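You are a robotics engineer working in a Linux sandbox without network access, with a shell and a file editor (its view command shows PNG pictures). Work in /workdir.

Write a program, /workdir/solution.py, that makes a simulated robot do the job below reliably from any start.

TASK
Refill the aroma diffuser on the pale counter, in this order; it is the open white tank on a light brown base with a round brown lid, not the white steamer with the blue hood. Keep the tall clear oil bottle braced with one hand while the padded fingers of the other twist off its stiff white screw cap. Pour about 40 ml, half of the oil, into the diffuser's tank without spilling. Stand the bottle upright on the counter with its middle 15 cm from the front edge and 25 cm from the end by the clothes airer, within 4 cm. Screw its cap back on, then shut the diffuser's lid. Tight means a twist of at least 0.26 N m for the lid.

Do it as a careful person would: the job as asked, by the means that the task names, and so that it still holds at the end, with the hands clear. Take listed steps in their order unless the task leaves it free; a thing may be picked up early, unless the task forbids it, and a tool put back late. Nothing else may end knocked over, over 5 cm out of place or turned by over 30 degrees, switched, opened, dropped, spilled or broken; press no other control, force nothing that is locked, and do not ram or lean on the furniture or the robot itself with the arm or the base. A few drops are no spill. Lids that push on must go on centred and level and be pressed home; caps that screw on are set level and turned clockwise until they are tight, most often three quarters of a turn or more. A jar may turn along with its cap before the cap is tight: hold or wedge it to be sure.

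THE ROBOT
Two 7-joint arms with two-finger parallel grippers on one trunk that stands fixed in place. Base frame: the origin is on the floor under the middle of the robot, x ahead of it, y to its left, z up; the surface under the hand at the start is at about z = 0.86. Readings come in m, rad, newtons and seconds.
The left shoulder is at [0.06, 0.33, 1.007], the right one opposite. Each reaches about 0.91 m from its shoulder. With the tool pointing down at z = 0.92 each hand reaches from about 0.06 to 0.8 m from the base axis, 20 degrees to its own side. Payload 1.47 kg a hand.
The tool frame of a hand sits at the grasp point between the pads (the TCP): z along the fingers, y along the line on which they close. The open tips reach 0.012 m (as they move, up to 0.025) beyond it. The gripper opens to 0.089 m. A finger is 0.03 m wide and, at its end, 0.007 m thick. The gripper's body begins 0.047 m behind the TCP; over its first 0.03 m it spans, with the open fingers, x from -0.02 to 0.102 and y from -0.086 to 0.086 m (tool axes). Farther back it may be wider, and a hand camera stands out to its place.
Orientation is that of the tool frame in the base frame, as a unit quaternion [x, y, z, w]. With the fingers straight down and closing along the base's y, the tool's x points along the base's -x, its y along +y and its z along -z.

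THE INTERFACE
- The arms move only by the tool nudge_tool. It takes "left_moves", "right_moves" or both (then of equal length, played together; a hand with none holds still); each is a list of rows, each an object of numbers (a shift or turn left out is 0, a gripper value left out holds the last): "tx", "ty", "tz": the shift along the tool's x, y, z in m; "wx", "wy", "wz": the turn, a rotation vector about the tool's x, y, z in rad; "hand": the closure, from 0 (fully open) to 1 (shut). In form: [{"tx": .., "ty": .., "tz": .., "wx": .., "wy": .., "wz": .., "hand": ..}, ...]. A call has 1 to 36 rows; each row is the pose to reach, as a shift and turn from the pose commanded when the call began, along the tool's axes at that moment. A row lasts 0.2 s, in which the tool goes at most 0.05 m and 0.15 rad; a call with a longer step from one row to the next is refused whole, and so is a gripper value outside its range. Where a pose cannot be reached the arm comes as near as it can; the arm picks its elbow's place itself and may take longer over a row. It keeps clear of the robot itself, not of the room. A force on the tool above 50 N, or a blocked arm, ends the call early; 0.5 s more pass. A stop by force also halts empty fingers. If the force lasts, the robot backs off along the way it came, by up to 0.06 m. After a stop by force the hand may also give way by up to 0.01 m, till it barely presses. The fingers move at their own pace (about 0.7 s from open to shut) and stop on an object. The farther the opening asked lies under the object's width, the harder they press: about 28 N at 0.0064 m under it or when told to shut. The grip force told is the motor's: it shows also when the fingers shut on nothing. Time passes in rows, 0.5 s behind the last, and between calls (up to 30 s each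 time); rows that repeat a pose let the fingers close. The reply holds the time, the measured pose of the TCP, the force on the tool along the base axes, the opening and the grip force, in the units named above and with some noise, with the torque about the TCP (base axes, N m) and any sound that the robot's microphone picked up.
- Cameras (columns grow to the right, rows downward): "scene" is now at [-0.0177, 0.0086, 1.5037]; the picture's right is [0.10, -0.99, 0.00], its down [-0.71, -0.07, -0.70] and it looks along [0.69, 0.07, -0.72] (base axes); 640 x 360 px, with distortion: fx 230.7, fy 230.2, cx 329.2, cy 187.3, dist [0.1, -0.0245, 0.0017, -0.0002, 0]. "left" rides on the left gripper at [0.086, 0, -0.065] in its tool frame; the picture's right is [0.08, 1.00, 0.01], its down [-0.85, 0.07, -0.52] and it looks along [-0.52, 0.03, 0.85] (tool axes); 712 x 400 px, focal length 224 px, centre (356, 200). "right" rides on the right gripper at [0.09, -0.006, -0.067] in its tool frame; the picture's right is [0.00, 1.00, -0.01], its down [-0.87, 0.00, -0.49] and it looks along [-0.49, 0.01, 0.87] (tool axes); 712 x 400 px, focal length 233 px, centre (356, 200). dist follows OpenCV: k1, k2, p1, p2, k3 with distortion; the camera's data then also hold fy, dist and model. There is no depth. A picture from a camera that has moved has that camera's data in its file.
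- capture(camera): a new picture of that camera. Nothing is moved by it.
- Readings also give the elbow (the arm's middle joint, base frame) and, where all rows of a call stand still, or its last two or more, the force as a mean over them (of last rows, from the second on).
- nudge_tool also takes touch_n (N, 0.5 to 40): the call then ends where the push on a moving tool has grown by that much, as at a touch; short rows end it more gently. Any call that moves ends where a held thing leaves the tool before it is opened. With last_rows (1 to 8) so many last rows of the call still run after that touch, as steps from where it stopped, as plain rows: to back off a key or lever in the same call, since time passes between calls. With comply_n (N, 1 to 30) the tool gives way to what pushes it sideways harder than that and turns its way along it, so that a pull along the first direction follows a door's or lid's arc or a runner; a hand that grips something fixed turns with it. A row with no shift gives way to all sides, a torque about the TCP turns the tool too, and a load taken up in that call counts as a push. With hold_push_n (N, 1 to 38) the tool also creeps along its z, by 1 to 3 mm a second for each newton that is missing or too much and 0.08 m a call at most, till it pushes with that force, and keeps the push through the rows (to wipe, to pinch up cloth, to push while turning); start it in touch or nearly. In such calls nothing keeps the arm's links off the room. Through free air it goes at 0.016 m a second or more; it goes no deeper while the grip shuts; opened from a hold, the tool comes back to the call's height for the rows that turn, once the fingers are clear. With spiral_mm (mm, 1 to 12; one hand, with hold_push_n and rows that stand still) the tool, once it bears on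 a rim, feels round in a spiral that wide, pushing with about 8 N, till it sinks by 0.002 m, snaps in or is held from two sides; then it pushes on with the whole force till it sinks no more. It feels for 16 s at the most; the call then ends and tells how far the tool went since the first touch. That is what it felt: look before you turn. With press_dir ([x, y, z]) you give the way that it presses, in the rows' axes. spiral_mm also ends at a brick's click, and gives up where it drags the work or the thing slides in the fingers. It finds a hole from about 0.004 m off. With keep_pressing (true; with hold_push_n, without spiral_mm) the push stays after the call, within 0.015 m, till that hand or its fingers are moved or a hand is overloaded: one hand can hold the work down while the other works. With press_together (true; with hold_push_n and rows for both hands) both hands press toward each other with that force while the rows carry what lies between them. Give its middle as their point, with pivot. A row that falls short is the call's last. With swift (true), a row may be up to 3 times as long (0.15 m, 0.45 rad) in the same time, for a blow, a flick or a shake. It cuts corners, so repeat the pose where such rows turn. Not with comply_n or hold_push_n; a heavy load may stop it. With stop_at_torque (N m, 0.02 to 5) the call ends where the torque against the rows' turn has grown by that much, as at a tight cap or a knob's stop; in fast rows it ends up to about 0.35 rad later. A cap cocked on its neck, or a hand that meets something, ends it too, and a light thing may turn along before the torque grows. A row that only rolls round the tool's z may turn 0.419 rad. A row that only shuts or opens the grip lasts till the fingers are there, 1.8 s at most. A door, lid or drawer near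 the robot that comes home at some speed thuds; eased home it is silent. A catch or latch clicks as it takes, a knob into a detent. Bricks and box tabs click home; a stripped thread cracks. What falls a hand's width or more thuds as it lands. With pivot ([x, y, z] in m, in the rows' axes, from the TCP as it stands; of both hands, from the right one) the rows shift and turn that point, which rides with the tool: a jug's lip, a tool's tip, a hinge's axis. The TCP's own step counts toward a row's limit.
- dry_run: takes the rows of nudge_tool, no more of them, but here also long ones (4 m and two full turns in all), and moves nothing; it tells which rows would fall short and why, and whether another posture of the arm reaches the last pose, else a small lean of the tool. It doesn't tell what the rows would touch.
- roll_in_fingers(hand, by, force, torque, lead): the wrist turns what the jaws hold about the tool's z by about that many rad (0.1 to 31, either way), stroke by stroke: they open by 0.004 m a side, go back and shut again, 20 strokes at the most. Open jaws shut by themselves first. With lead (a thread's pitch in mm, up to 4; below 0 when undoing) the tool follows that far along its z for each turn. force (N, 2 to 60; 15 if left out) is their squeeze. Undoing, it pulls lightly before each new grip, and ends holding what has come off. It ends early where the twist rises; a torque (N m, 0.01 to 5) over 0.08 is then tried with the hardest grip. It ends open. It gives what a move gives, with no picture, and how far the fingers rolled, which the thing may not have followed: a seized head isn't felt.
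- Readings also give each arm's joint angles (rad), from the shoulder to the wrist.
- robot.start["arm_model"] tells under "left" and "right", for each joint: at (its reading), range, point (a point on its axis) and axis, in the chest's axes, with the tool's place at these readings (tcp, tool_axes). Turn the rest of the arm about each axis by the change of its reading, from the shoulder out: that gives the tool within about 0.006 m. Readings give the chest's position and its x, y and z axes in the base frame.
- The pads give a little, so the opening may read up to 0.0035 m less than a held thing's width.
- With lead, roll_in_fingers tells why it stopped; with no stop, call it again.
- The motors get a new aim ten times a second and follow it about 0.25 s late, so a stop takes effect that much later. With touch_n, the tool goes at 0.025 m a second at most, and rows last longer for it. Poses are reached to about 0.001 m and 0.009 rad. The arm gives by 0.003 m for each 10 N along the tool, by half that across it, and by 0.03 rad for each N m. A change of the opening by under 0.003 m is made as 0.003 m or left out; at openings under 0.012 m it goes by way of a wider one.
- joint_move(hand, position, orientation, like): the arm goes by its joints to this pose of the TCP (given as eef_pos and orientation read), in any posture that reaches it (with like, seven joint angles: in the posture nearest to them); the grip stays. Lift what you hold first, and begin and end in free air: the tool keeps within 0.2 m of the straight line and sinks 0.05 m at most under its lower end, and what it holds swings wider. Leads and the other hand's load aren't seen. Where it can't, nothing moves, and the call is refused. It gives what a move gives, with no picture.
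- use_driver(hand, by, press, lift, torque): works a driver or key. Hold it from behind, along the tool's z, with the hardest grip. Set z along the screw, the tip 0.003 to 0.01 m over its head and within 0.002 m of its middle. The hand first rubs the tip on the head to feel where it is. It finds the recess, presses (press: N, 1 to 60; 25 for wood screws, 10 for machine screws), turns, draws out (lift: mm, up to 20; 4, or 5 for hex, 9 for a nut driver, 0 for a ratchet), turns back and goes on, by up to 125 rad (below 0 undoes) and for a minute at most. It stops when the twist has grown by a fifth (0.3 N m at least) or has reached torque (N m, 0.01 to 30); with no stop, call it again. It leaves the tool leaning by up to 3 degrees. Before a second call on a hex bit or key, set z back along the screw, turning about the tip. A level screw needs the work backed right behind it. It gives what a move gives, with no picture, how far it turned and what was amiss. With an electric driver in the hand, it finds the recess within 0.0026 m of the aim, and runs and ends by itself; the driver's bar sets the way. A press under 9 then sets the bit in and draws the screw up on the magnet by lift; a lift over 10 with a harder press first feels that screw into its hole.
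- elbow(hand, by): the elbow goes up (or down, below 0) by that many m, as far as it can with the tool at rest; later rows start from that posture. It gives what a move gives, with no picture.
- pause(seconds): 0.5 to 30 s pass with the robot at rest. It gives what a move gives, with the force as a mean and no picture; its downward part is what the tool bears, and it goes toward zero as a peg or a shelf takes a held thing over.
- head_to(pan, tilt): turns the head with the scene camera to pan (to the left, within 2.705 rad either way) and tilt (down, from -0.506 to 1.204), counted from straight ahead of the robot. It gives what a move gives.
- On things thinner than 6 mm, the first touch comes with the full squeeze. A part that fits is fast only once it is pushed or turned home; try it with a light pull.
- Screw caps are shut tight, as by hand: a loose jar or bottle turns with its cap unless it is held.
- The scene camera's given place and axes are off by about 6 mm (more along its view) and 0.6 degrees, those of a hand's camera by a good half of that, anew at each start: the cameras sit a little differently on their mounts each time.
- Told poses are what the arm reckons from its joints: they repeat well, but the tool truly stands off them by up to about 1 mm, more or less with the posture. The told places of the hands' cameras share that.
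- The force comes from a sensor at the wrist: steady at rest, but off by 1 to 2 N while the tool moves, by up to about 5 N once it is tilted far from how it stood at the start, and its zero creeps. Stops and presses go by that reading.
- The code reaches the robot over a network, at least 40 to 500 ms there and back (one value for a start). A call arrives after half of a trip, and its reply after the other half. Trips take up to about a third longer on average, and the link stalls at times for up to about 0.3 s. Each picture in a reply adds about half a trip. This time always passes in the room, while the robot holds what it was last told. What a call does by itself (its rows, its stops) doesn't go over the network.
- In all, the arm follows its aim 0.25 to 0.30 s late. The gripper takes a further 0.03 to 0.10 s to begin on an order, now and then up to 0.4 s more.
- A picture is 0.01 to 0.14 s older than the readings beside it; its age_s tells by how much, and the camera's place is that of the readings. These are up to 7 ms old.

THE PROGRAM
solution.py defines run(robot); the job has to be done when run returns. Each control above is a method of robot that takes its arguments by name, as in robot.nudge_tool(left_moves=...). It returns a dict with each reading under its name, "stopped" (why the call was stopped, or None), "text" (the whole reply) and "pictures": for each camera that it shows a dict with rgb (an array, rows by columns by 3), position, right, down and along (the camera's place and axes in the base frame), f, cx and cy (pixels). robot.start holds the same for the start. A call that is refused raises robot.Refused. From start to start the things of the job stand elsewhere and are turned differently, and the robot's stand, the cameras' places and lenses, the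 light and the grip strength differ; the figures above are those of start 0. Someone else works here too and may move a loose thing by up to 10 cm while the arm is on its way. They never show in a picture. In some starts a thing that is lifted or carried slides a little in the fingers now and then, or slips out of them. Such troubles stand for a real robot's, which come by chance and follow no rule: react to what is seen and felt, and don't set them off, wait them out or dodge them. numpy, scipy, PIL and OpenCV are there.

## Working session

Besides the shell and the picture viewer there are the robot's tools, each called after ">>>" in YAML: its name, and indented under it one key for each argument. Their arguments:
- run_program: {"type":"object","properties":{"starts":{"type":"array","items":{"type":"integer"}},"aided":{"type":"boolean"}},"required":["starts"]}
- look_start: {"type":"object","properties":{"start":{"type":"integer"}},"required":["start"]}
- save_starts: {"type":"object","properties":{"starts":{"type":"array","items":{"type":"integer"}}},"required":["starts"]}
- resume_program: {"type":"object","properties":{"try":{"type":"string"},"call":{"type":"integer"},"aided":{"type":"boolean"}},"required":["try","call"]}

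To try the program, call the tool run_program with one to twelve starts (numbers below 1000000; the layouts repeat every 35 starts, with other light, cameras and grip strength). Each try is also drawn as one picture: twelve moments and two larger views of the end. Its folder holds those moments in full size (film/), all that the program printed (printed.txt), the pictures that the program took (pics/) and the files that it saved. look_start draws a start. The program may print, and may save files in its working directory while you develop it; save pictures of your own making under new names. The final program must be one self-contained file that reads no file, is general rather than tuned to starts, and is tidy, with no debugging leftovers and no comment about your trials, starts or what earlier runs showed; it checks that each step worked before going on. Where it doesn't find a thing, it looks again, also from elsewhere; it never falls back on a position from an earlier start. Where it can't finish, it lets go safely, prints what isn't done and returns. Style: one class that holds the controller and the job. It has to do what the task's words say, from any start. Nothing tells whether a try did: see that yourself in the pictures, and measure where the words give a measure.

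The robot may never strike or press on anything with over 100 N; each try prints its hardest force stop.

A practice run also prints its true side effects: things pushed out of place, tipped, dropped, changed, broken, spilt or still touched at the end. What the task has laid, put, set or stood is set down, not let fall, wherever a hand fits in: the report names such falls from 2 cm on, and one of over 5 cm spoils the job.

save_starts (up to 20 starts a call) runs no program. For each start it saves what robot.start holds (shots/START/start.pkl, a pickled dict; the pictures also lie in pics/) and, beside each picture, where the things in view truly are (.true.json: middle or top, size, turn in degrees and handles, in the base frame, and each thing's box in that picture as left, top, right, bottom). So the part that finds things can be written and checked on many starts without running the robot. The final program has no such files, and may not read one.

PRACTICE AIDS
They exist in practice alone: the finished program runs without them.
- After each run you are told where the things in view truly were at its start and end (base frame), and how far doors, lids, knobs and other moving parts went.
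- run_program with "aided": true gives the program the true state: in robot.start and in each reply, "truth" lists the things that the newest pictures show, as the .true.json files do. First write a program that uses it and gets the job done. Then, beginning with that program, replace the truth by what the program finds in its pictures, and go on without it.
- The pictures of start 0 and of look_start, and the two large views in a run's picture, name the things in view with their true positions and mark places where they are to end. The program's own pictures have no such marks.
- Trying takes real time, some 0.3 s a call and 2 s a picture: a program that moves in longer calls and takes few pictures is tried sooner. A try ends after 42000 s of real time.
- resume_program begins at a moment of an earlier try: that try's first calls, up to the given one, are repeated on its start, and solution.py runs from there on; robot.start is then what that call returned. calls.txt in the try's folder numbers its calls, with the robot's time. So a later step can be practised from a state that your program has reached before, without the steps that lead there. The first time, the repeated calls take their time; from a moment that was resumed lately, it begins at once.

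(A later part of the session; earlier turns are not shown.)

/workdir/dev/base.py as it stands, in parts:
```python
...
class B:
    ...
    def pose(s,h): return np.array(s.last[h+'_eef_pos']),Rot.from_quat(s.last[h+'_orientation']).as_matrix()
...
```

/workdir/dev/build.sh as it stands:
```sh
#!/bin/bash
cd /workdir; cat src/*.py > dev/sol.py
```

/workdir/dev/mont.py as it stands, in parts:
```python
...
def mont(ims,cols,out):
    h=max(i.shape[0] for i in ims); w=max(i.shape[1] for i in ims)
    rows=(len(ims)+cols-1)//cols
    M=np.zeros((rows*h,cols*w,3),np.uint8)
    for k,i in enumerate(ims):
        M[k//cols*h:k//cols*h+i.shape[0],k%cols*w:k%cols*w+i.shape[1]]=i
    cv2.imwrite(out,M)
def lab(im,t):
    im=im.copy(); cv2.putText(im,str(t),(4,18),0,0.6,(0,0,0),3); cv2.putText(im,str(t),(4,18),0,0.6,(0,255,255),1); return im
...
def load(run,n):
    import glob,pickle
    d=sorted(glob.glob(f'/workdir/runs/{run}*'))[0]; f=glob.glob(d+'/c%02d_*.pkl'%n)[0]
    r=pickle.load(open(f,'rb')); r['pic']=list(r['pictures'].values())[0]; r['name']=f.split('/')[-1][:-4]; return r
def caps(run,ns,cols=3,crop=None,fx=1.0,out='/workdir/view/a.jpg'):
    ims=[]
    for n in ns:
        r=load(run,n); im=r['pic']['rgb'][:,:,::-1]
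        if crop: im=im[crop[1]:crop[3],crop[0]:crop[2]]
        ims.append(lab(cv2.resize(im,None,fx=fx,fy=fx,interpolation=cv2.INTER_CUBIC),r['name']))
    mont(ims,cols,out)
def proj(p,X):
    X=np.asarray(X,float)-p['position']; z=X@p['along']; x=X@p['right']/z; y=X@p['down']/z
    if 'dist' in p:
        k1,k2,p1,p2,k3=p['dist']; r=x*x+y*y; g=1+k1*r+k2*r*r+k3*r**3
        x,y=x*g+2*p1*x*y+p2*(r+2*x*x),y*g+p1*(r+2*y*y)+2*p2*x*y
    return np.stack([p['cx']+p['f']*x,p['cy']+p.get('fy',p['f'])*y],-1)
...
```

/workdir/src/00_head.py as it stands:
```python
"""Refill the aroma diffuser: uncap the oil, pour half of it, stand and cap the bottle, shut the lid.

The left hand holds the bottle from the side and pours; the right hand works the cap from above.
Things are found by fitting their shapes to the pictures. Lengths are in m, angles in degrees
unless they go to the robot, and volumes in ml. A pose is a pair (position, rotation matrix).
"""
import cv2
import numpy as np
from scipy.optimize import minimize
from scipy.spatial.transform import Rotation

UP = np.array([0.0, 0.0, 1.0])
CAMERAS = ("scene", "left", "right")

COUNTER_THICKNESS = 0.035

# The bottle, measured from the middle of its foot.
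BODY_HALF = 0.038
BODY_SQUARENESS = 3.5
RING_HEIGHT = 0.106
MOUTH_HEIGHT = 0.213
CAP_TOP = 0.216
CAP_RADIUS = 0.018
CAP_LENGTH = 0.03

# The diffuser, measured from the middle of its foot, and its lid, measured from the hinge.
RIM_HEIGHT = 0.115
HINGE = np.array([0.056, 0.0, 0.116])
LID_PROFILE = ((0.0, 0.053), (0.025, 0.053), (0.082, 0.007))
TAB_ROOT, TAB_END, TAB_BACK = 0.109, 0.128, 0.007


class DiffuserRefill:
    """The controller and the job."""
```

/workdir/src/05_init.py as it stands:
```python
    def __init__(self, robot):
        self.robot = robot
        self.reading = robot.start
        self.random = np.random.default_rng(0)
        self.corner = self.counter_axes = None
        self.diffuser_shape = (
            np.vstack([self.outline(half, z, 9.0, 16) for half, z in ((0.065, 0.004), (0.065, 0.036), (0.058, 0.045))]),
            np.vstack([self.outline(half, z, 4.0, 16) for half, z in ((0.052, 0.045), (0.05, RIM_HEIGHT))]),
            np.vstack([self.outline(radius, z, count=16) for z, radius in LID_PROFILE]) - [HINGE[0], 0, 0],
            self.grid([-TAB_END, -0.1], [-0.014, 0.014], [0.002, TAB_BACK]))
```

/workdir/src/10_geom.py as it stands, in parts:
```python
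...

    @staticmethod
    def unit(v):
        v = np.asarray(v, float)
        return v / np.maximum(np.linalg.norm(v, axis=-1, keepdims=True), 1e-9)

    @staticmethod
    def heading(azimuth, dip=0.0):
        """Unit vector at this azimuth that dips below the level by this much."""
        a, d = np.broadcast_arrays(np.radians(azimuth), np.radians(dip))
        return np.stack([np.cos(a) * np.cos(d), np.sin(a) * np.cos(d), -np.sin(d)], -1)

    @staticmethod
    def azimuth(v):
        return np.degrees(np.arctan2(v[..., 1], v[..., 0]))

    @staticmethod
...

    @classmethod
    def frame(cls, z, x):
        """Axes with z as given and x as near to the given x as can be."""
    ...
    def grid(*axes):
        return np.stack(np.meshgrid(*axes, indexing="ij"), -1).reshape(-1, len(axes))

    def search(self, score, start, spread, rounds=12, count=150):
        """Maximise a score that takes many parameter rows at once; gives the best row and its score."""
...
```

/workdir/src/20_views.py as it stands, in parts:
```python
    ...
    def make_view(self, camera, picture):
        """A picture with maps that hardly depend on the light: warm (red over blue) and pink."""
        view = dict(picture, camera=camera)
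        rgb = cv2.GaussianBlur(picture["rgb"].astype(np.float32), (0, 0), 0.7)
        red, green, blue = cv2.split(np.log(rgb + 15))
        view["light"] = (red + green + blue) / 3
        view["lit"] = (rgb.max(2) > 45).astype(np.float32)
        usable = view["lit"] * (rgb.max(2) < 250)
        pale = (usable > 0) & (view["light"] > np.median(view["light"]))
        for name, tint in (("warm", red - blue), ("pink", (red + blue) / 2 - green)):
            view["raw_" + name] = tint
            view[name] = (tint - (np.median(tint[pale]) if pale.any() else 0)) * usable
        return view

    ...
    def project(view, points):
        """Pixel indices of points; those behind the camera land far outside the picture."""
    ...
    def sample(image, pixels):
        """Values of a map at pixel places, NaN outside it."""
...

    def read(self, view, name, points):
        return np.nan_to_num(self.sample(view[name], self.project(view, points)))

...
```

View /workdir/view/a.jpg

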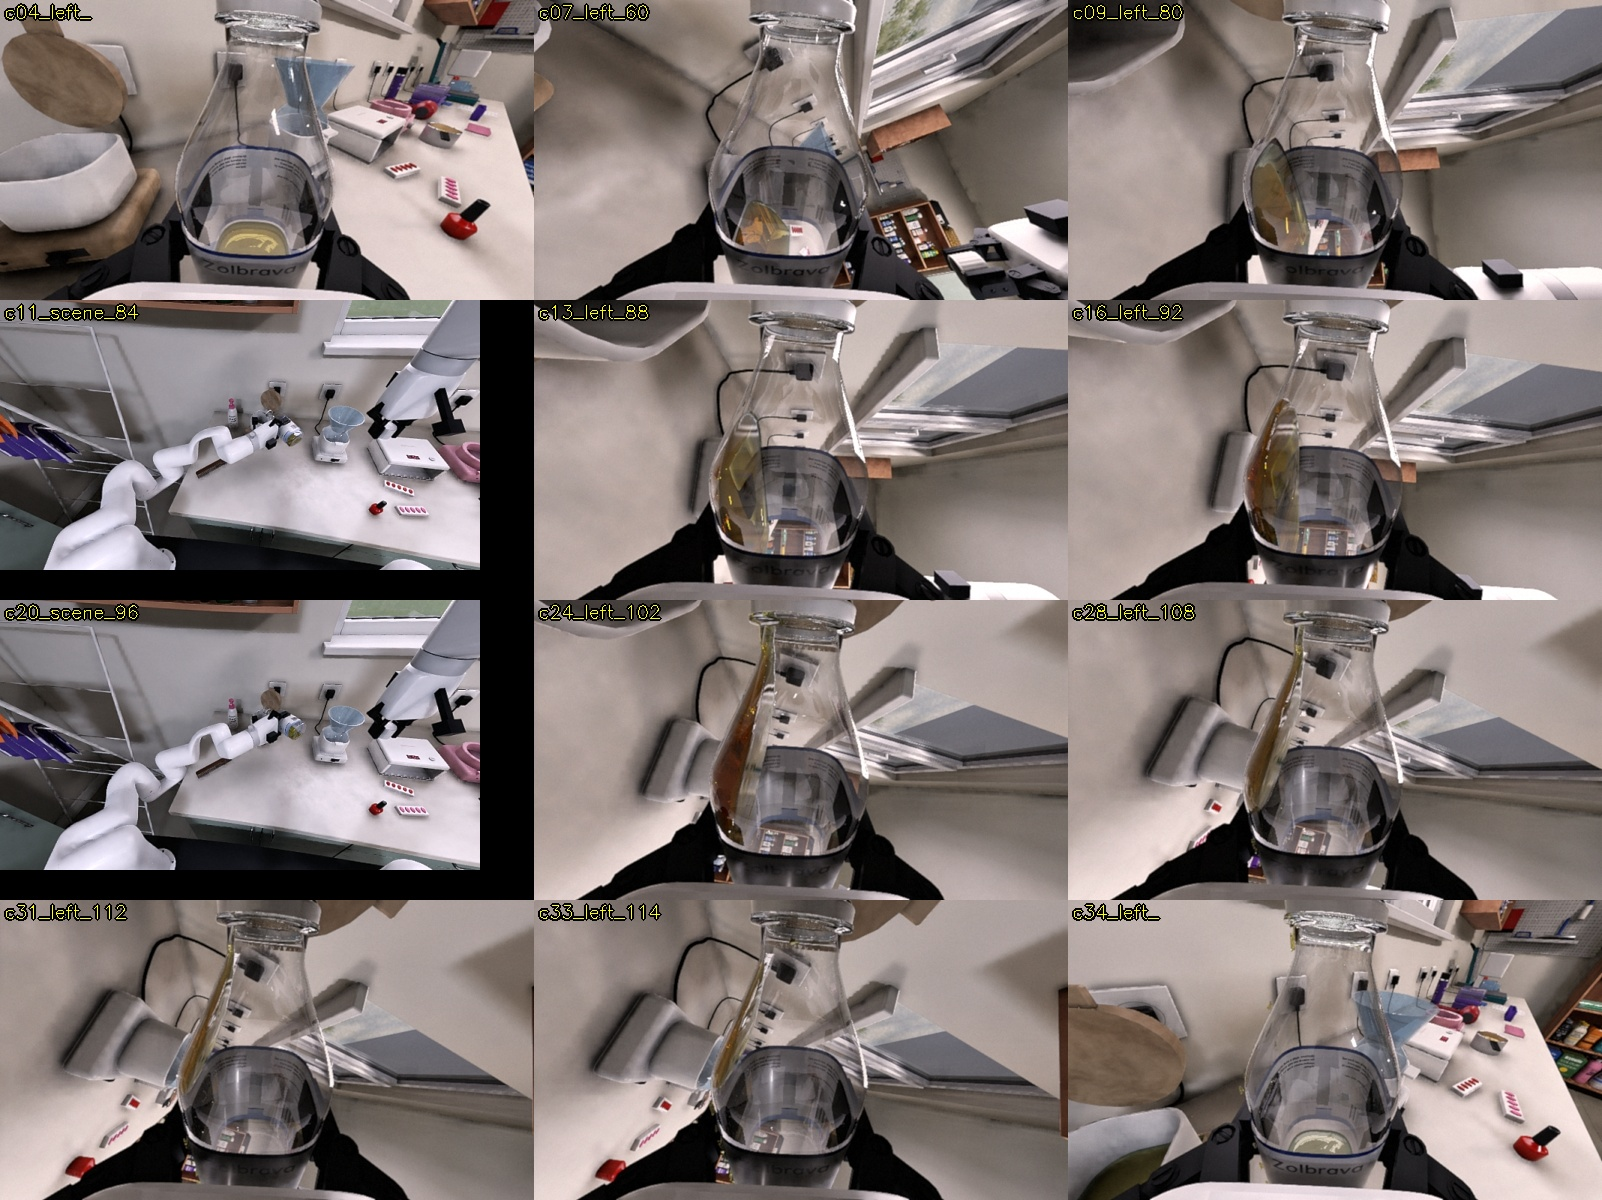

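```bash
cd /workdir/dev && python -c "
from mont import *
r=load('005',34)
for t in r['truth']:
    if 'diff' in t['name'] or t['name']=='lid': print(t)
print(r['text'])
print({k:v for k,v in r['pic'].items() if k!='rgb'})
r=load('005',35)
for t in r['truth']:
    if 'diff' in t['name'] or t['name']=='lid' or 'counter' in t['name']: print(t)
print({k:v for k,v in r['pic'].items() if k!='rgb'})
import pickle
st=pickle.load(open('/workdir/shots/0/start.pkl','rb')); print(st.keys()); print(st['arm_model'])
"; cat /workdir/runs/005_start0/calls.txt | cut -c1-150 | tail -70; cat e3.py
```

```text
{'name': 'diffuser oil bottle', 'centre': [0.515, -0.115, 1.075], 'size': [0.076, 0.076, 0.213], 'yaw': -140.0, 'tilt': 0, 'foot_top_z': [0.968, 1.181]}
{'name': 'aroma diffuser', 'centre': [0.652, 0.004, 0.917], 'size': [0.13, 0.13, 0.115], 'yaw': -121.0, 'tilt': 0, 'foot_top_z': [0.86, 0.975]}
{'name': 'aroma diffuser hood', 'centre': [0.72, -0.037, 1.032], 'handles': [[0.705, -0.028, 1.095]], 'moves': 'turns', 'axis': [0.51, 0.86, 0.0], 'pivot': [0.7, -0.025, 0.976], 'now': 90.8, 'shut_open': [0.0, 95.0]}
{'name': 'lid', 'centre': [0.35, -0.3, 1.194], 'size': [0.038, 0.038, 0.03], 'yaw': -122.0, 'tilt': 0, 'foot_top_z': [1.178, 1.209]}
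{'name': 'aroma diffuser plug', 'centre': [0.814, -0.059, 1.03], 'size': [0.036, 0.04, 0.043], 'yaw': -92.0, 'tilt': 90, 'foot_top_z': [1.01, 1.05]}
{'name': 'aroma diffuser cord', 'centre': [0.789, -0.039, 0.895], 'corners': [[0.709, -0.035, 0.876], [0.824, -0.063, 0.889], [0.817, -0.015, 0.864], [0.707, -0.029, 0.88]], 'top_z': 1.0}
taken
{'position': array([ 0.4721, -0.0642,  1.1393]), 'right': array([-0.76  , -0.6445,  0.0837]), 'down': array([-0.397 ,  0.3584, -0.845 ]), 'along': array([ 0.5145, -0.6754, -0.5283]), 'f': 223.6, 'cx': 356.0, 'cy': 200.0, 'age_s': 0.107}
{'name': 'diffuser oil bottle', 'centre': [0.515, -0.115, 1.075], 'size': [0.076, 0.076, 0.213], 'yaw': -140.0, 'tilt': 0, 'foot_top_z': [0.968, 1.181]}
{'name': 'aroma diffuser', 'centre': [0.652, 0.004, 0.917], 'size': [0.13, 0.13, 0.115], 'yaw': -121.0, 'tilt': 0, 'foot_top_z': [0.86, 0.975]}
{'name': 'grooming counter', 'centre': [0.472, -1.087, 0.842], 'size': [2.8, 0.62, 0.035], 'yaw': 88.0, 'tilt': 0, 'foot_top_z': [0.825, 0.86]}
{'name': 'aroma diffuser hood', 'centre': [0.72, -0.037, 1.032], 'handles': [[0.705, -0.028, 1.095]], 'moves': 'turns', 'axis': [0.51, 0.86, 0.0], 'pivot': [0.7, -0.025, 0.976], 'now': 90.8, 'shut_open': [0.0, 95.0]}
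{'name': 'lid', 'centre': [0.35, -0.3, 1.194], 'size': [0.038, 0.038, 0.03], 'yaw': -122.0, 'tilt': 0, 'foot_top_z': [1.178, 1.209]}
{'name': 'aroma diffuser plug', 'centre': [0.814, -0.059, 1.03], 'size': [0.036, 0.04, 0.043], 'yaw': -92.0, 'tilt': 90, 'foot_top_z': [1.01, 1.05]}
{'name': 'aroma diffuser cord', 'centre': [0.789, -0.039, 0.895], 'corners': [[0.709, -0.035, 0.876], [0.824, -0.063, 0.889], [0.817, -0.015, 0.864], [0.707, -0.029, 0.88]], 'top_z': 1.0}
{'position': array([-0.0177,  0.0086,  1.5037]), 'right': array([ 0.1004, -0.9949,  0.    ]), 'down': array([-0.7133, -0.072 , -0.6971]), 'along': array([ 0.6936,  0.07  , -0.717 ]), 'f': 230.7, 'cx': 329.2, 'cy': 187.3, 'fy': 230.2, 'dist': array([ 0.1   , -0.0245,  0.0017, -0.0002,  0.    ]), 'model': 'radial', 'age_s': 0.129}
dict_keys(['stopped', 'text', 'time_s', 'left_eef_pos', 'left_orientation', 'left_wrist_force', 'left_ft_torque', 'left_grip_width', 'left_grasp_force', 'left_joint angles', 'left_elbow', 'right_eef_pos', 'right_orientation', 'right_wrist_force', 'right_ft_torque', 'right_grip_width', 'right_grasp_force', 'right_joint angles', 'right_elbow', 'chest position', 'chest axes', 'head pan, tilt', 'pictures', 'arm_model'])
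{'left': {'at': [0.69604, -0.25761, 0.03386, 1.38457, 0.00977, 2.01428, -2.40821], 'range': [[-3.05433, 3.05433], [-2.02458, 2.05949], [-3.05433, 3.05433], [-0.05236, 3.15905], [-3.05433, 3.05433], [-1.65806, 3.10669], [-3.05433, 3.05433]], 'point': [[0.06, 0.33, 0.0], [0.06, 0.33, 0.0], [0.0027, 0.3779, 0.2833], [0.0405, 0.344, 0.2967], [0.2452, 0.1587, 0.5137], [0.2452, 0.1587, 0.5137], [0.3017, 0.1078, 0.4167]], 'axis': [[0.0, 0.0, -1.0], [0.6412, 0.7674, 0.0], [0.1955, -0.1633, -0.967], [0.666, 0.7459, 0.0086], [-0.6713, 0.6043, -0.4293], [0.6691, 0.7432, -0.0002], [-0.0001, 0.0003, 1.0]], 'slides': [False, False, False, False, False, False, False], 'tcp': [0.3017, 0.1078, 0.2669], 'tool_axes': [[-1.0, -0.0003, -0.0001], [-0.0003, 1.0, -0.0003], [0.0001, -0.0003, -1.0]]}, 'right': {'at': [1.31022, -0.38834, -0.53407, 1.46014, -0.21502, 2.01062, -2.42601], 'range': [[-3.05433, 3.05433], [-2.02458, 2.05949], [-3.05433, 3.05433], [-0.05236, 3.15905], [-3.05433, 3.05433], [-1.65806, 3.10669], [-3.05433, 3.05433]], 'point': [[0.06, -0.33, 0.0], [0.06, -0.33, 0.0], [0.0314, -0.4372, 0.2712], [0.068, -0.4037, 0.2883], [0.2881, -0.2338, 0.5028], [0.2881, -0.2338, 0.5028], [0.3455, -0.1838, 0.4058]], 'axis': [[0.0, 0.0, 1.0], [-0.9662, 0.2576, 0.0], [-0.0976, -0.3659, 0.9255], [-0.7103, 0.677, 0.1927], [0.6821, 0.5943, 0.4262], [-0.6568, 0.754, -0.0002], [0.0005, 0.0002, -1.0]], 'slides': [False, False, False, False, False, False, False], 'tcp': [0.3456, -0.1838, 0.256], 'tool_axes': [[-1.0, -0.0011, -0.0005], [-0.0011, 1.0, 0.0002], [0.0005, 0.0002, -1.0]]}}
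77 135.7 s pause
78 137.2 s pause
79 137.3 s capture
80 138.2 s nudge_tool
81 139.7 s pause
82 139.8 s capture
83 141.4 s pause
84 143.0 s pause
85 143.8 s nudge_tool
86 145.4 s pause
87 145.4 s capture
88 147.1 s pause
89 148.6 s pause
90 148.7 s capture
91 149.5 s nudge_tool
92 151.1 s pause
93 151.2 s capture
94 152.8 s pause
95 154.4 s pause
96 155.2 s nudge_tool
97 156.7 s pause
98 156.8 s capture
99 158.4 s pause
100 160.0 s pause
101 160.1 s capture
102 161.0 s nudge_tool
103 162.5 s pause
104 162.6 s capture
105 164.2 s pause
106 165.8 s pause
107 166.8 s nudge_tool
108 168.4 s pause
109 168.4 s capture
110 170.1 s pause
111 171.6 s pause
112 171.7 s capture
113 172.7 s nudge_tool
114 174.3 s pause
115 174.4 s capture
116 176.0 s pause
117 177.6 s pause
118 178.4 s nudge_tool
119 180.0 s pause
120 180.0 s capture
121 181.6 s pause
122 183.2 s pause
123 183.3 s capture
124 184.1 s nudge_tool
125 185.7 s pause
126 185.8 s capture
127 187.4 s pause
128 189.0 s pause
129 189.8 s nudge_tool
130 191.4 s pause
131 191.4 s capture
132 193.1 s pause
133 194.6 s pause
134 194.7 s capture
135 195.7 s nudge_tool
136 197.2 s pause
137 197.3 s capture
138 198.9 s pause
139 200.5 s pause
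140 202.1 s nudge_tool
141 204.7 s pause
142 206.1 s nudge_tool
143 208.5 s nudge_tool
144 211.1 s pause
145 211.2 s capture
146 211.3 s capture
def run(robot):
    b=B(robot); z0=0.86; dif=np.array([0.652,0.004,0.975])
    def W(t,s=2):
        r=robot.pause(seconds=s); b.last=r; print(t,r['time_s'],r['left_mean force'],r['left_ft_torque'],r['left_grip_width'],r['right_mean force'],[l for l in r['text'].split('\n') if not l.startswith(('left','right','time','chest','head'))])
    b.go('right',b.cmd['right'][0]+[0,0,0.05],v=0.01); b.cap('right'); b.cap('left')
    b.go('right',[0.35,-0.3,1.2]); b.cap('right')
    W('down')
    p,R=b.cmd['left']; b.go('left',p+[0,0,0.06],v=0.01); W('lifted'); W('lifted'); b.cap('left')
    a=-50; R0=frame(uv(a),UP); d=uv(a+90); ax=np.cross(UP,d)
    def pose(th,back=0.0,up=0.0):
        R=rot(ax,th)@R0; m=dif+[0,0,0.05+up]-d*(0.01+back); return m-R[:,0]*0.128,R
    p,_=pose(90,0.04,0.03); b.go('left',p,R0); W('up'); W('up')
    # watcher
    Rw=frame([0.6,0.6,-0.5],[0,0,1])
    for th in(20,40,60,70,80):
        b.go('left',p,rot(ax,th)@R0); W(th); b.cap('left',th)
        if th==60: p,_=pose(80,0,0.04)
    for th in list(range(84,116,2)):
        b.go('left',*pose(th),v=0.01); W(th,1); b.cap('left',th); W(th,1); W(th,1)
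        if th%4==0: b.cap('scene',th)
    b.show('left')
    b.go('left',*pose(84)); W(84)
    p,_=pose(90,0.04,0.03); b.go('left',p,rot(ax,60)@R0); b.go('left',p,R0); W('up'); b.cap('left'); b.cap('scene')
```

```bash
cd /workdir/dev && python -c "
from mont import *
caps('005',[4,34,8,21],2,(200,0,500,400),2.2)
"
```

```text
(no output)
```

View /workdir/view/a.jpg

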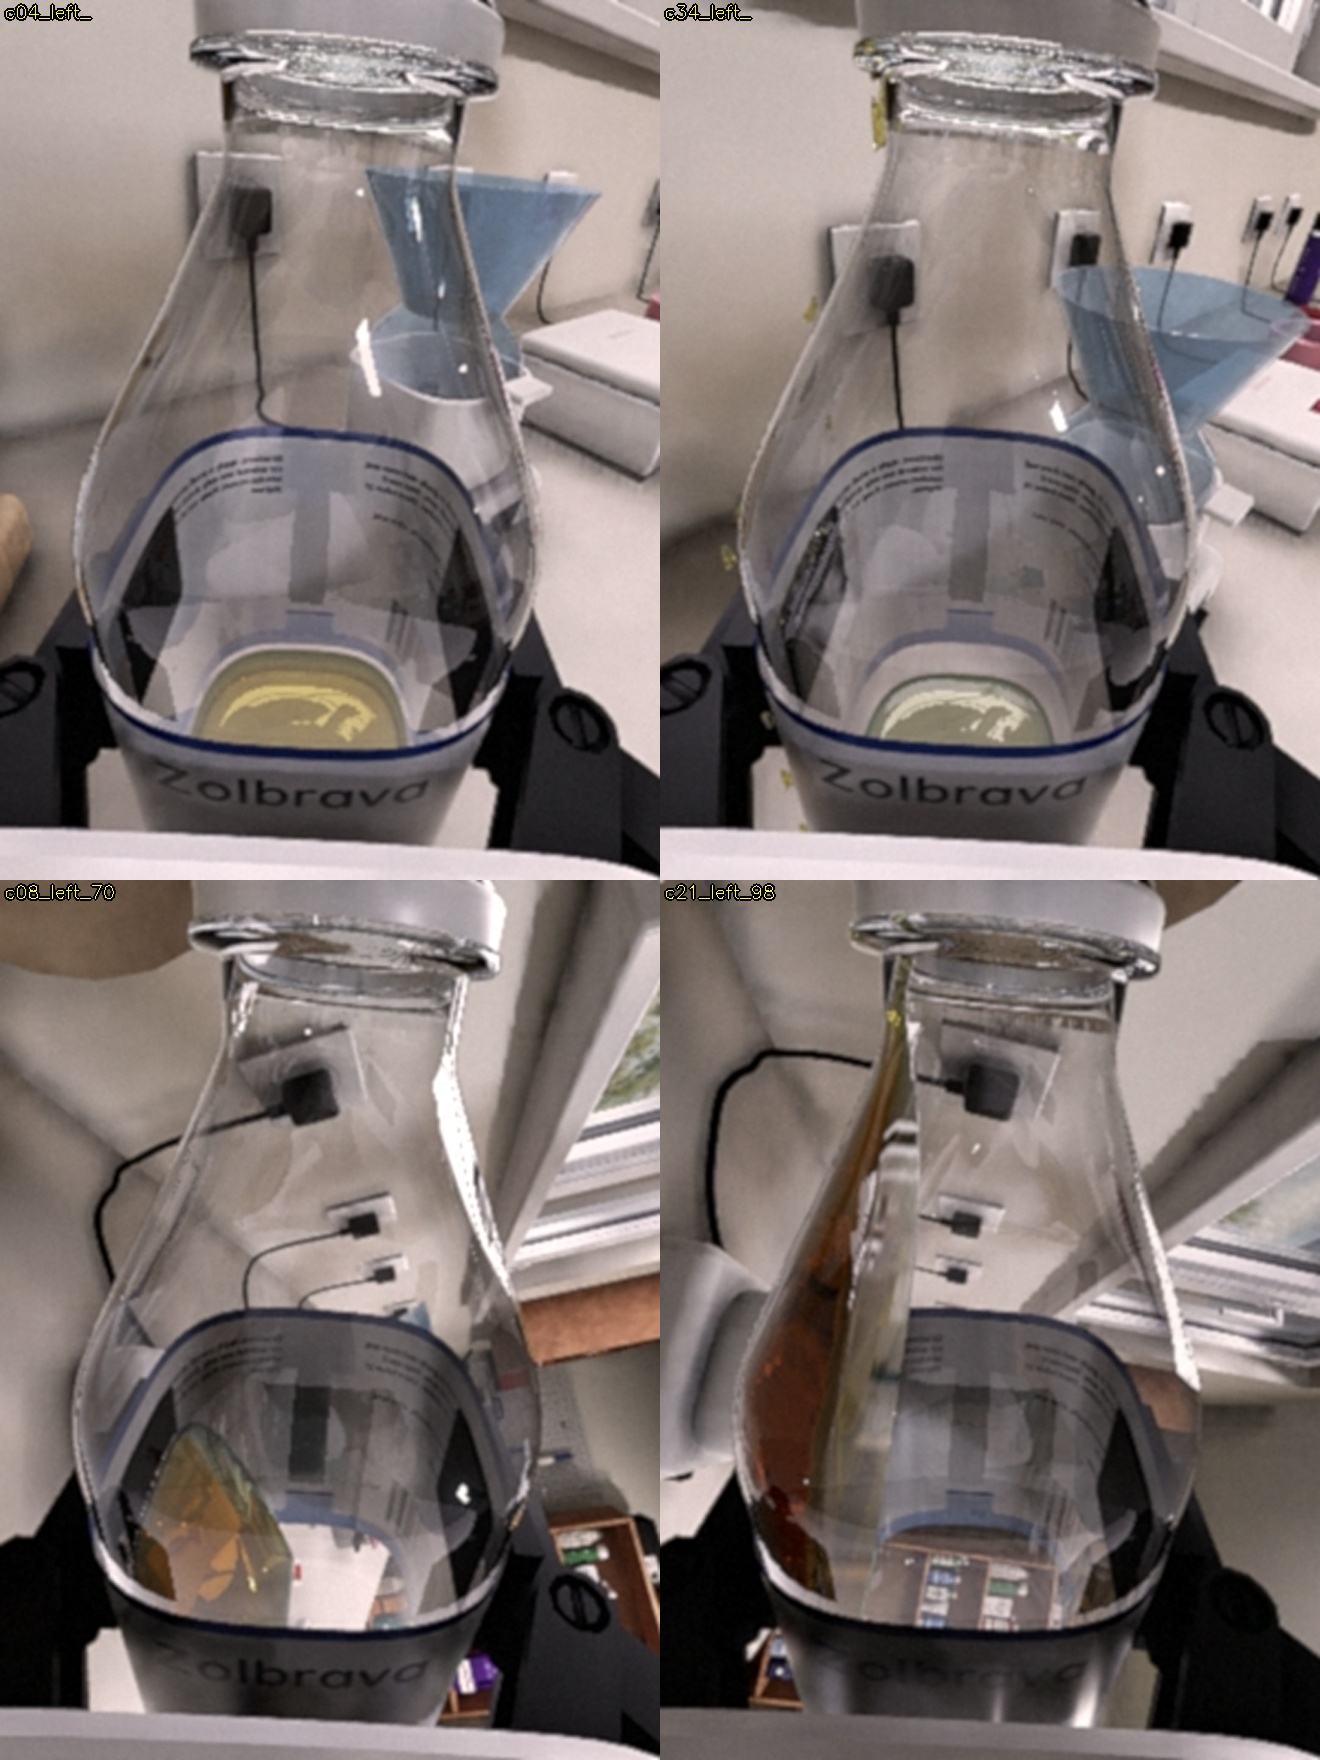

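```bash
cd /workdir
cd dev && python -c "
from mont import *
import pickle
from scipy.spatial.transform import Rotation as Rot
ims=[]
for s in (0,1,2):
  st=pickle.load(open(f'/workdir/shots/{s}/start.pkl','rb'))
  for h in ('left','right'):
    p=st['pictures'][h]; R=Rot.from_quat(st[h+'_orientation']).as_matrix(); o=np.array(st[h+'_eef_pos'])
    im=cv2.resize(np.ascontiguousarray((255*(p['rgb'][200:400,130:580,::-1]/255.)**0.6).astype(np.uint8)),None,fx=2,fy=2,interpolation=cv2.INTER_CUBIC)
    for x in(-.015,.015):
      for y in(-.0444,.0444):
        for z in(0.012,0,-0.02):
          u=(proj(p,o+R@[x,y,z])-[130,200])*2; cv2.circle(im,tuple(int(v) for v in u),2,(0,0,255),-1)
    ims.append(lab(im,f'{s} {h}'))
mont(ims,2,'/workdir/view/a.jpg')
"
```

```text
(no output)
```

View /workdir/view/a.jpg

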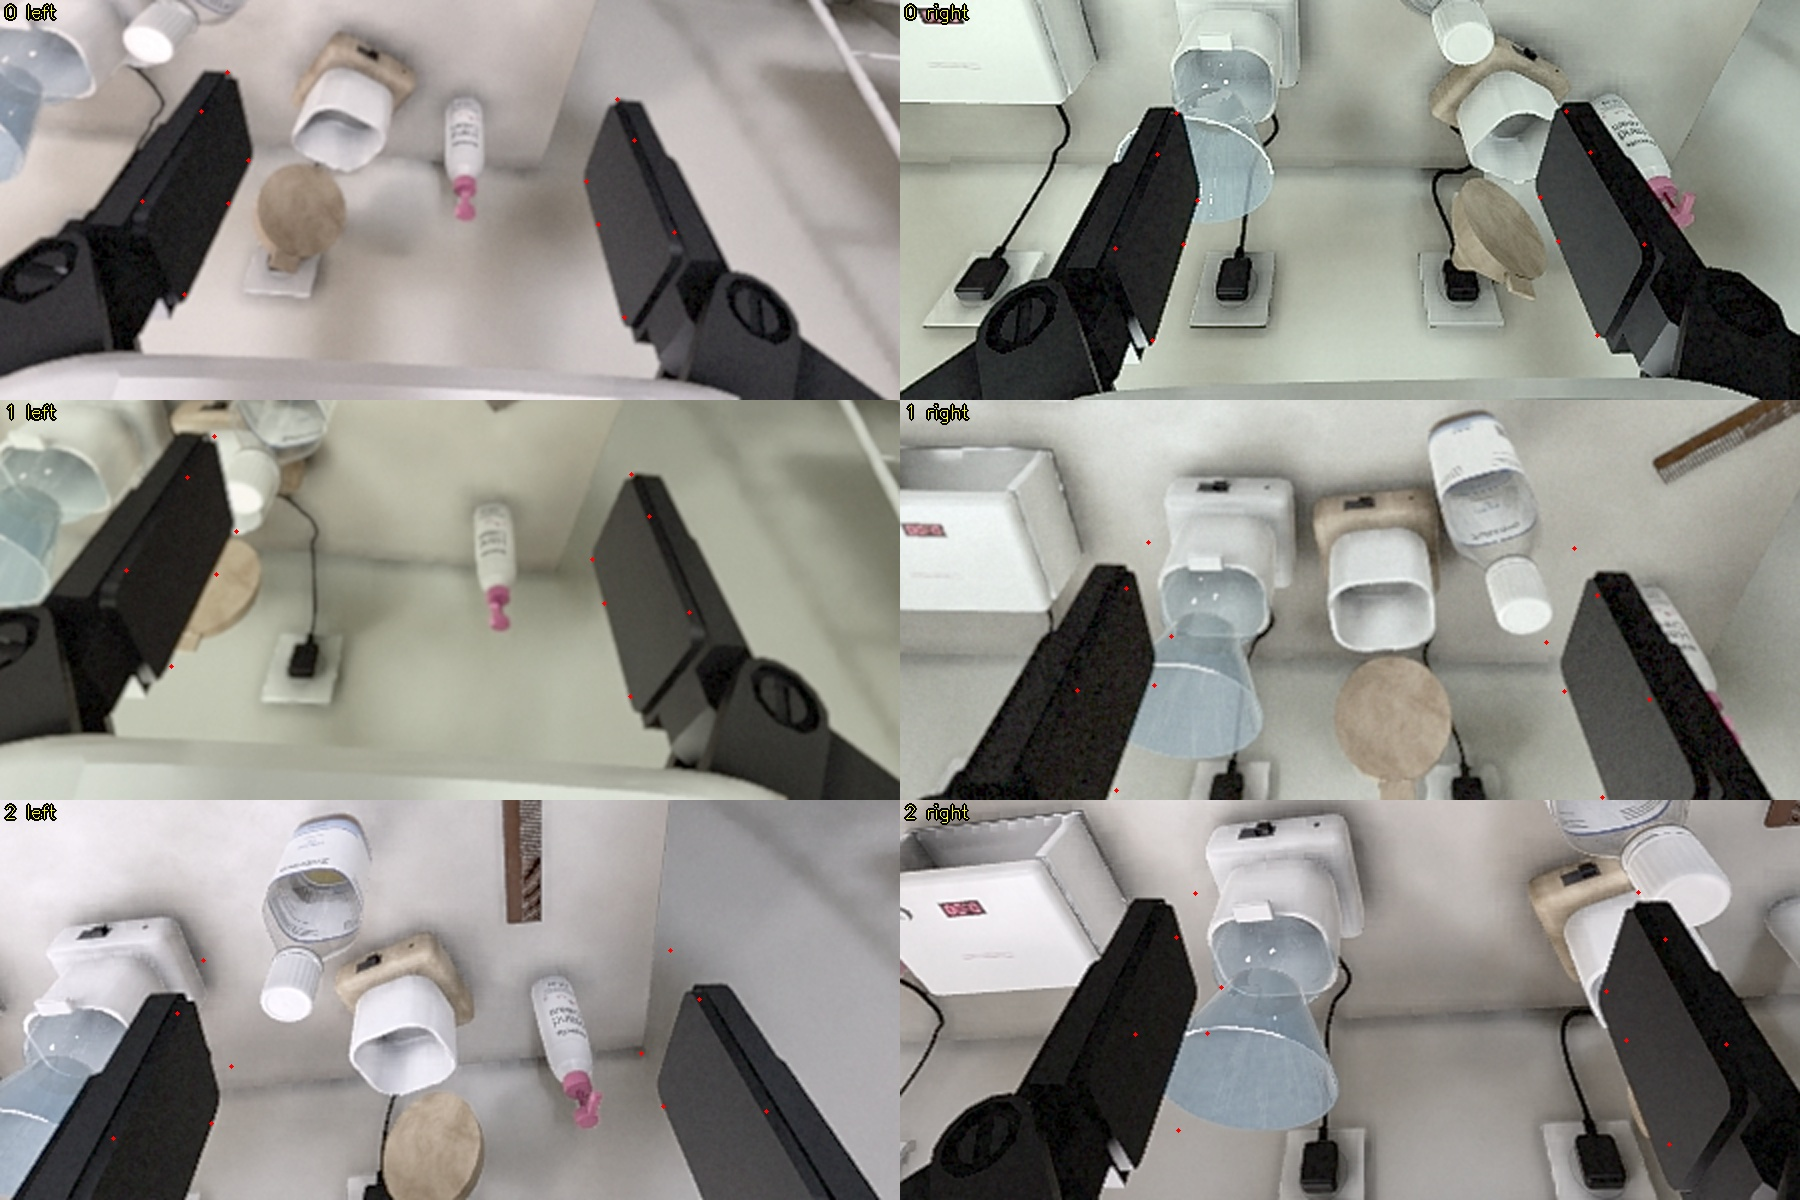

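```bash
cd /workdir && python - <<'E'
import re
p='src/20_views.py'; s=open(p).read()
s=s.replace('''        view = dict(picture, camera=camera)
''','''        view = dict(picture, camera=camera)
        if camera in HANDS:
            view["tool"] = self.pose(camera)
            view["position"] = picture["position"] + view["tool"][1] @ self.camera_shift[camera]
''')
s=s.replace('''    def read(self, view, name, points):
''','''    def calibrate_camera(self, view):
        """Correct a hand camera's given place until it sees the edges of its dark fingers where they are."""
        hand = view["camera"]
        half = self.reading[hand + "_grip_width"] / 2
        sides = np.array([[1, 1, 1], [1, -1, 1]])[:, None]
        points = (np.vstack([np.linspace(a, b, 8) for a, b, _ in FINGER_EDGES]) + [0, half, 0]) * sides
        outward = np.repeat([way for _, _, way in FINGER_EDGES], 8, 0) * sides

        def contrast(shifts, gap):
            outer, inner = (self.sample(view["light"], self.project(
                view, self.place(view["tool"], points + side * outward - shifts[:, None, None]))) for side in (gap, -gap))
            return np.nan_to_num(np.tanh(outer - inner)).mean((1, 2))

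        shifts = self.grid(*[np.arange(-0.012, 0.013, 0.003)] * 3)
        shift = shifts[contrast(shifts, 0.003).argmax()]
        for gap in (0.002, 0.0007):
            shift, _ = self.search(lambda rows: contrast(rows, gap), shift, [gap] * 3, 6, 64)
        quality = contrast(shift[None], 0.0015)[0]
        if quality > 0.4:
            self.camera_shift[hand] = self.camera_shift[hand] + shift
            view["position"] = view["position"] + view["tool"][1] @ shift
        return quality

    def read(self, view, name, points):
''')
open(p,'w').write(s)
p='src/00_head.py'; s=open(p).read()
s=s.replace('''CAMERAS = ("scene", "left", "right")
''','''HANDS = ("left", "right")

# Edges of a finger, measured from its pad in tool axes: both ends and the way out of the finger.
FINGER_EDGES = (((0.012, -0.001, 0.012), (-0.012, -0.001, 0.012), (0, -1, 0)),
                ((-0.015, -0.001, 0.009), (-0.015, -0.001, -0.016), (0, -1, 0)),
                ((0.015, 0.0005, 0.012), (0.015, 0.0045, 0.012), (0, 0, 1)),
                ((0.015, 0.0065, 0.01), (0.015, 0.008, 0.001), (0, 1, 0)))
''')
open(p,'w').write(s)
p='src/05_init.py'; s=open(p).read()
s=s.replace('''        self.corner =''','''        self.camera_shift = {hand: np.zeros(3) for hand in HANDS}
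        self.corner =''')
open(p,'w').write(s)
p='src/10_geom.py'; s=open(p).read()
s=s.replace('''    @classmethod
    def outline(''','''    @staticmethod
    def place(pose, points):
        """Points given in the axes of a pose, in the frame that the pose is given in."""
        return pose[0] + np.asarray(points, float) @ pose[1].T

    @staticmethod
    def chain(outer, inner):
        return outer[0] + (outer[1] @ inner[0][..., None])[..., 0], outer[1] @ inner[1]

    @staticmethod
    def inverse(pose):
        return -pose[0] @ pose[1], pose[1].T

    @classmethod
    def outline(''')
s+='''    def pose(self, hand):
        return (np.array(self.reading[hand + "_eef_pos"]),
                Rotation.from_quat(self.reading[hand + "_orientation"]).as_matrix())

'''
open(p,'w').write(s)
E
dev/build.sh; cat > dev/t3.py <<'E'
from summ import *; import sol,time,types
from mont import *
np.set_printoptions(precision=1,suppress=True,linewidth=200)
A=[];ims=[]
for s in range(37):
    st=pickle.load(open(f'/workdir/shots/{s}/start.pkl','rb'))
    J=sol.DiffuserRefill(types.SimpleNamespace(start=st))
    for h in sol.HANDS:
        v=J.make_view(h,st['pictures'][h]); t=time.time(); q=J.calibrate_camera(v); t=time.time()-t
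        # residual edge offsets
        res=[]; half=st[h+'_grip_width']/2; g=np.linspace(-.003,.003,61); lin=(np.exp(v['light'])-15)
        for a,b,w in sol.FINGER_EDGES:
          for fr in((0,.3),(.7,1)):
            o=[]
            for sd in(1,-1):
                P=(np.array(a)+np.linspace(*fr,4)[:,None]*(np.array(b)-a)+[0,half,0]+g[:,None,None]*w)*[1,sd,1]
                pr=np.nanmean(J.sample(lin,J.project(v,J.place(v['tool'],P))),1); d=np.maximum(np.gradient(pr),0)**3; o.append((d@g)/d.sum())
            res.append(np.mean(o)*1e3)
        A.append([q,*J.camera_shift[h]*1e3,*res,v['f']])
A=np.array(A); print('q',np.sort(A[:,0])[:8]*100,t); print(np.nanmean(A,0)); print(np.nanstd(A,0)); print(np.abs(A[:,1:4]).max(0),A[:,-1].min(),A[:,-1].max())
E
cd dev; python t3.py 2>/dev/null
```

```text
q [72.7 74.  74.8 75.8 76.8 76.8 77.4 78. ] 0.018589019775390625
[  0.8  -1.3  -0.2   3.2   0.2   0.1  -0.7  -0.7   0.3   0.4  -0.3  -1.2 244.3]
[ 0.   3.   2.1  3.5  0.2  0.2  0.2  0.2  0.2  0.2  0.2  0.3 18. ]
[ 8.2  4.5 13.1] 216.9 274.0
```

```bash
cd /workdir && python - <<'E'
p='src/00_head.py'; s=open(p).read()
a=s.index('FINGER_EDGES'); b=s.index('COUNTER_THICK')
s=s[:a]+'''FINGER_EDGES = (((0.012, 0, 0.012), (-0.012, 0, 0.012), (0, -1, 0)),
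                ((-0.013, 0, 0.009), (-0.013, 0, -0.016), (0, -1, 0)),
                ((0.015, 0.0015, 0.012), (0.015, 0.0055, 0.012), (0, 0, 1)),
                ((0.015, 0.0077, 0.01), (0.015, 0.0077, 0.001), (0, 1, 0)))

'''+s[b:]
open(p,'w').write(s)
E
dev/build.sh; cd dev; python t3.py 2>/dev/null
```

```text
q [77.2 79.9 82.  82.5 82.6 83.3 84.  84.3] 0.019811630249023438
[  0.9   0.7  -0.3   1.3   0.    0.    0.3   0.4   0.3   0.5   0.1   0.2 244.3]
[ 0.   3.1  2.2  3.7  0.1  0.1  0.1  0.1  0.2  0.2  0.1  0.2 18. ]
[ 9.2  4.7 11.7] 216.9 274.0
```

```bash
cd /workdir && python - <<'E'
p='src/00_head.py'; s=open(p).read()
a=s.index('FINGER_EDGES'); b=s.index('COUNTER_THICK')
s=s[:a]+'''FINGER_EDGES = (((0.011, 0, 0.0115), (-0.011, 0, 0.0115), (0, -1, 0)),
                ((-0.014, 0, 0.009), (-0.014, 0, -0.016), (0, -1, 0)),
                ((0.014, 0.0015, 0.0115), (0.014, 0.0055, 0.0115), (0, 0, 1)),
                ((0.014, 0.0077, 0.01), (0.014, 0.0077, 0.001), (0, 1, 0)))

'''+s[b:]
open(p,'w').write(s)
E
dev/build.sh; cd dev; python -c "
from mont import *
import sol,types,pickle
ims=[]
for run,n in(('006_start2',1),('006_start2',2),('006_start2',7),('006_start6',1),('006_start6',2),('006_start6',7)):
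    r=load(run,n); J=sol.DiffuserRefill(types.SimpleNamespace(start=r)); v=J.make_view('left',r['pic'])
    b=-v['raw_warm']; t=cv2.morphologyEx(b,cv2.MORPH_TOPHAT,cv2.getStructuringElement(cv2.MORPH_ELLIPSE,(13,13)))
    ims+= [lab(r['pic']['rgb'][:,130:580,::-1],run+' %d'%n),cv2.cvtColor(np.clip(t[:,130:580]*500,0,255).astype(np.uint8),cv2.COLOR_GRAY2BGR)]
mont(ims,4,'/workdir/view/a.jpg')
"
```

```text
Traceback (most recent call last):
  File "<string>", line 6, in <module>
    r=load(run,n); J=sol.DiffuserRefill(types.SimpleNamespace(start=r)); v=J.make_view('left',r['pic'])
                                                                           ~~~~~~~~~~~^^^^^^^^^^^^^^^^^
  File "/workdir/dev/sol.py", line 134, in make_view
    view["tool"] = self.pose(camera)
                   ~~~~~~~~~^^^^^^^^
  File "/workdir/dev/sol.py", line 125, in pose
    return (np.array(self.reading[hand + "_eef_pos"]),
                     ~~~~~~~~~~~~^^^^^^^^^^^^^^^^^^^
KeyError: 'left_eef_pos'
```

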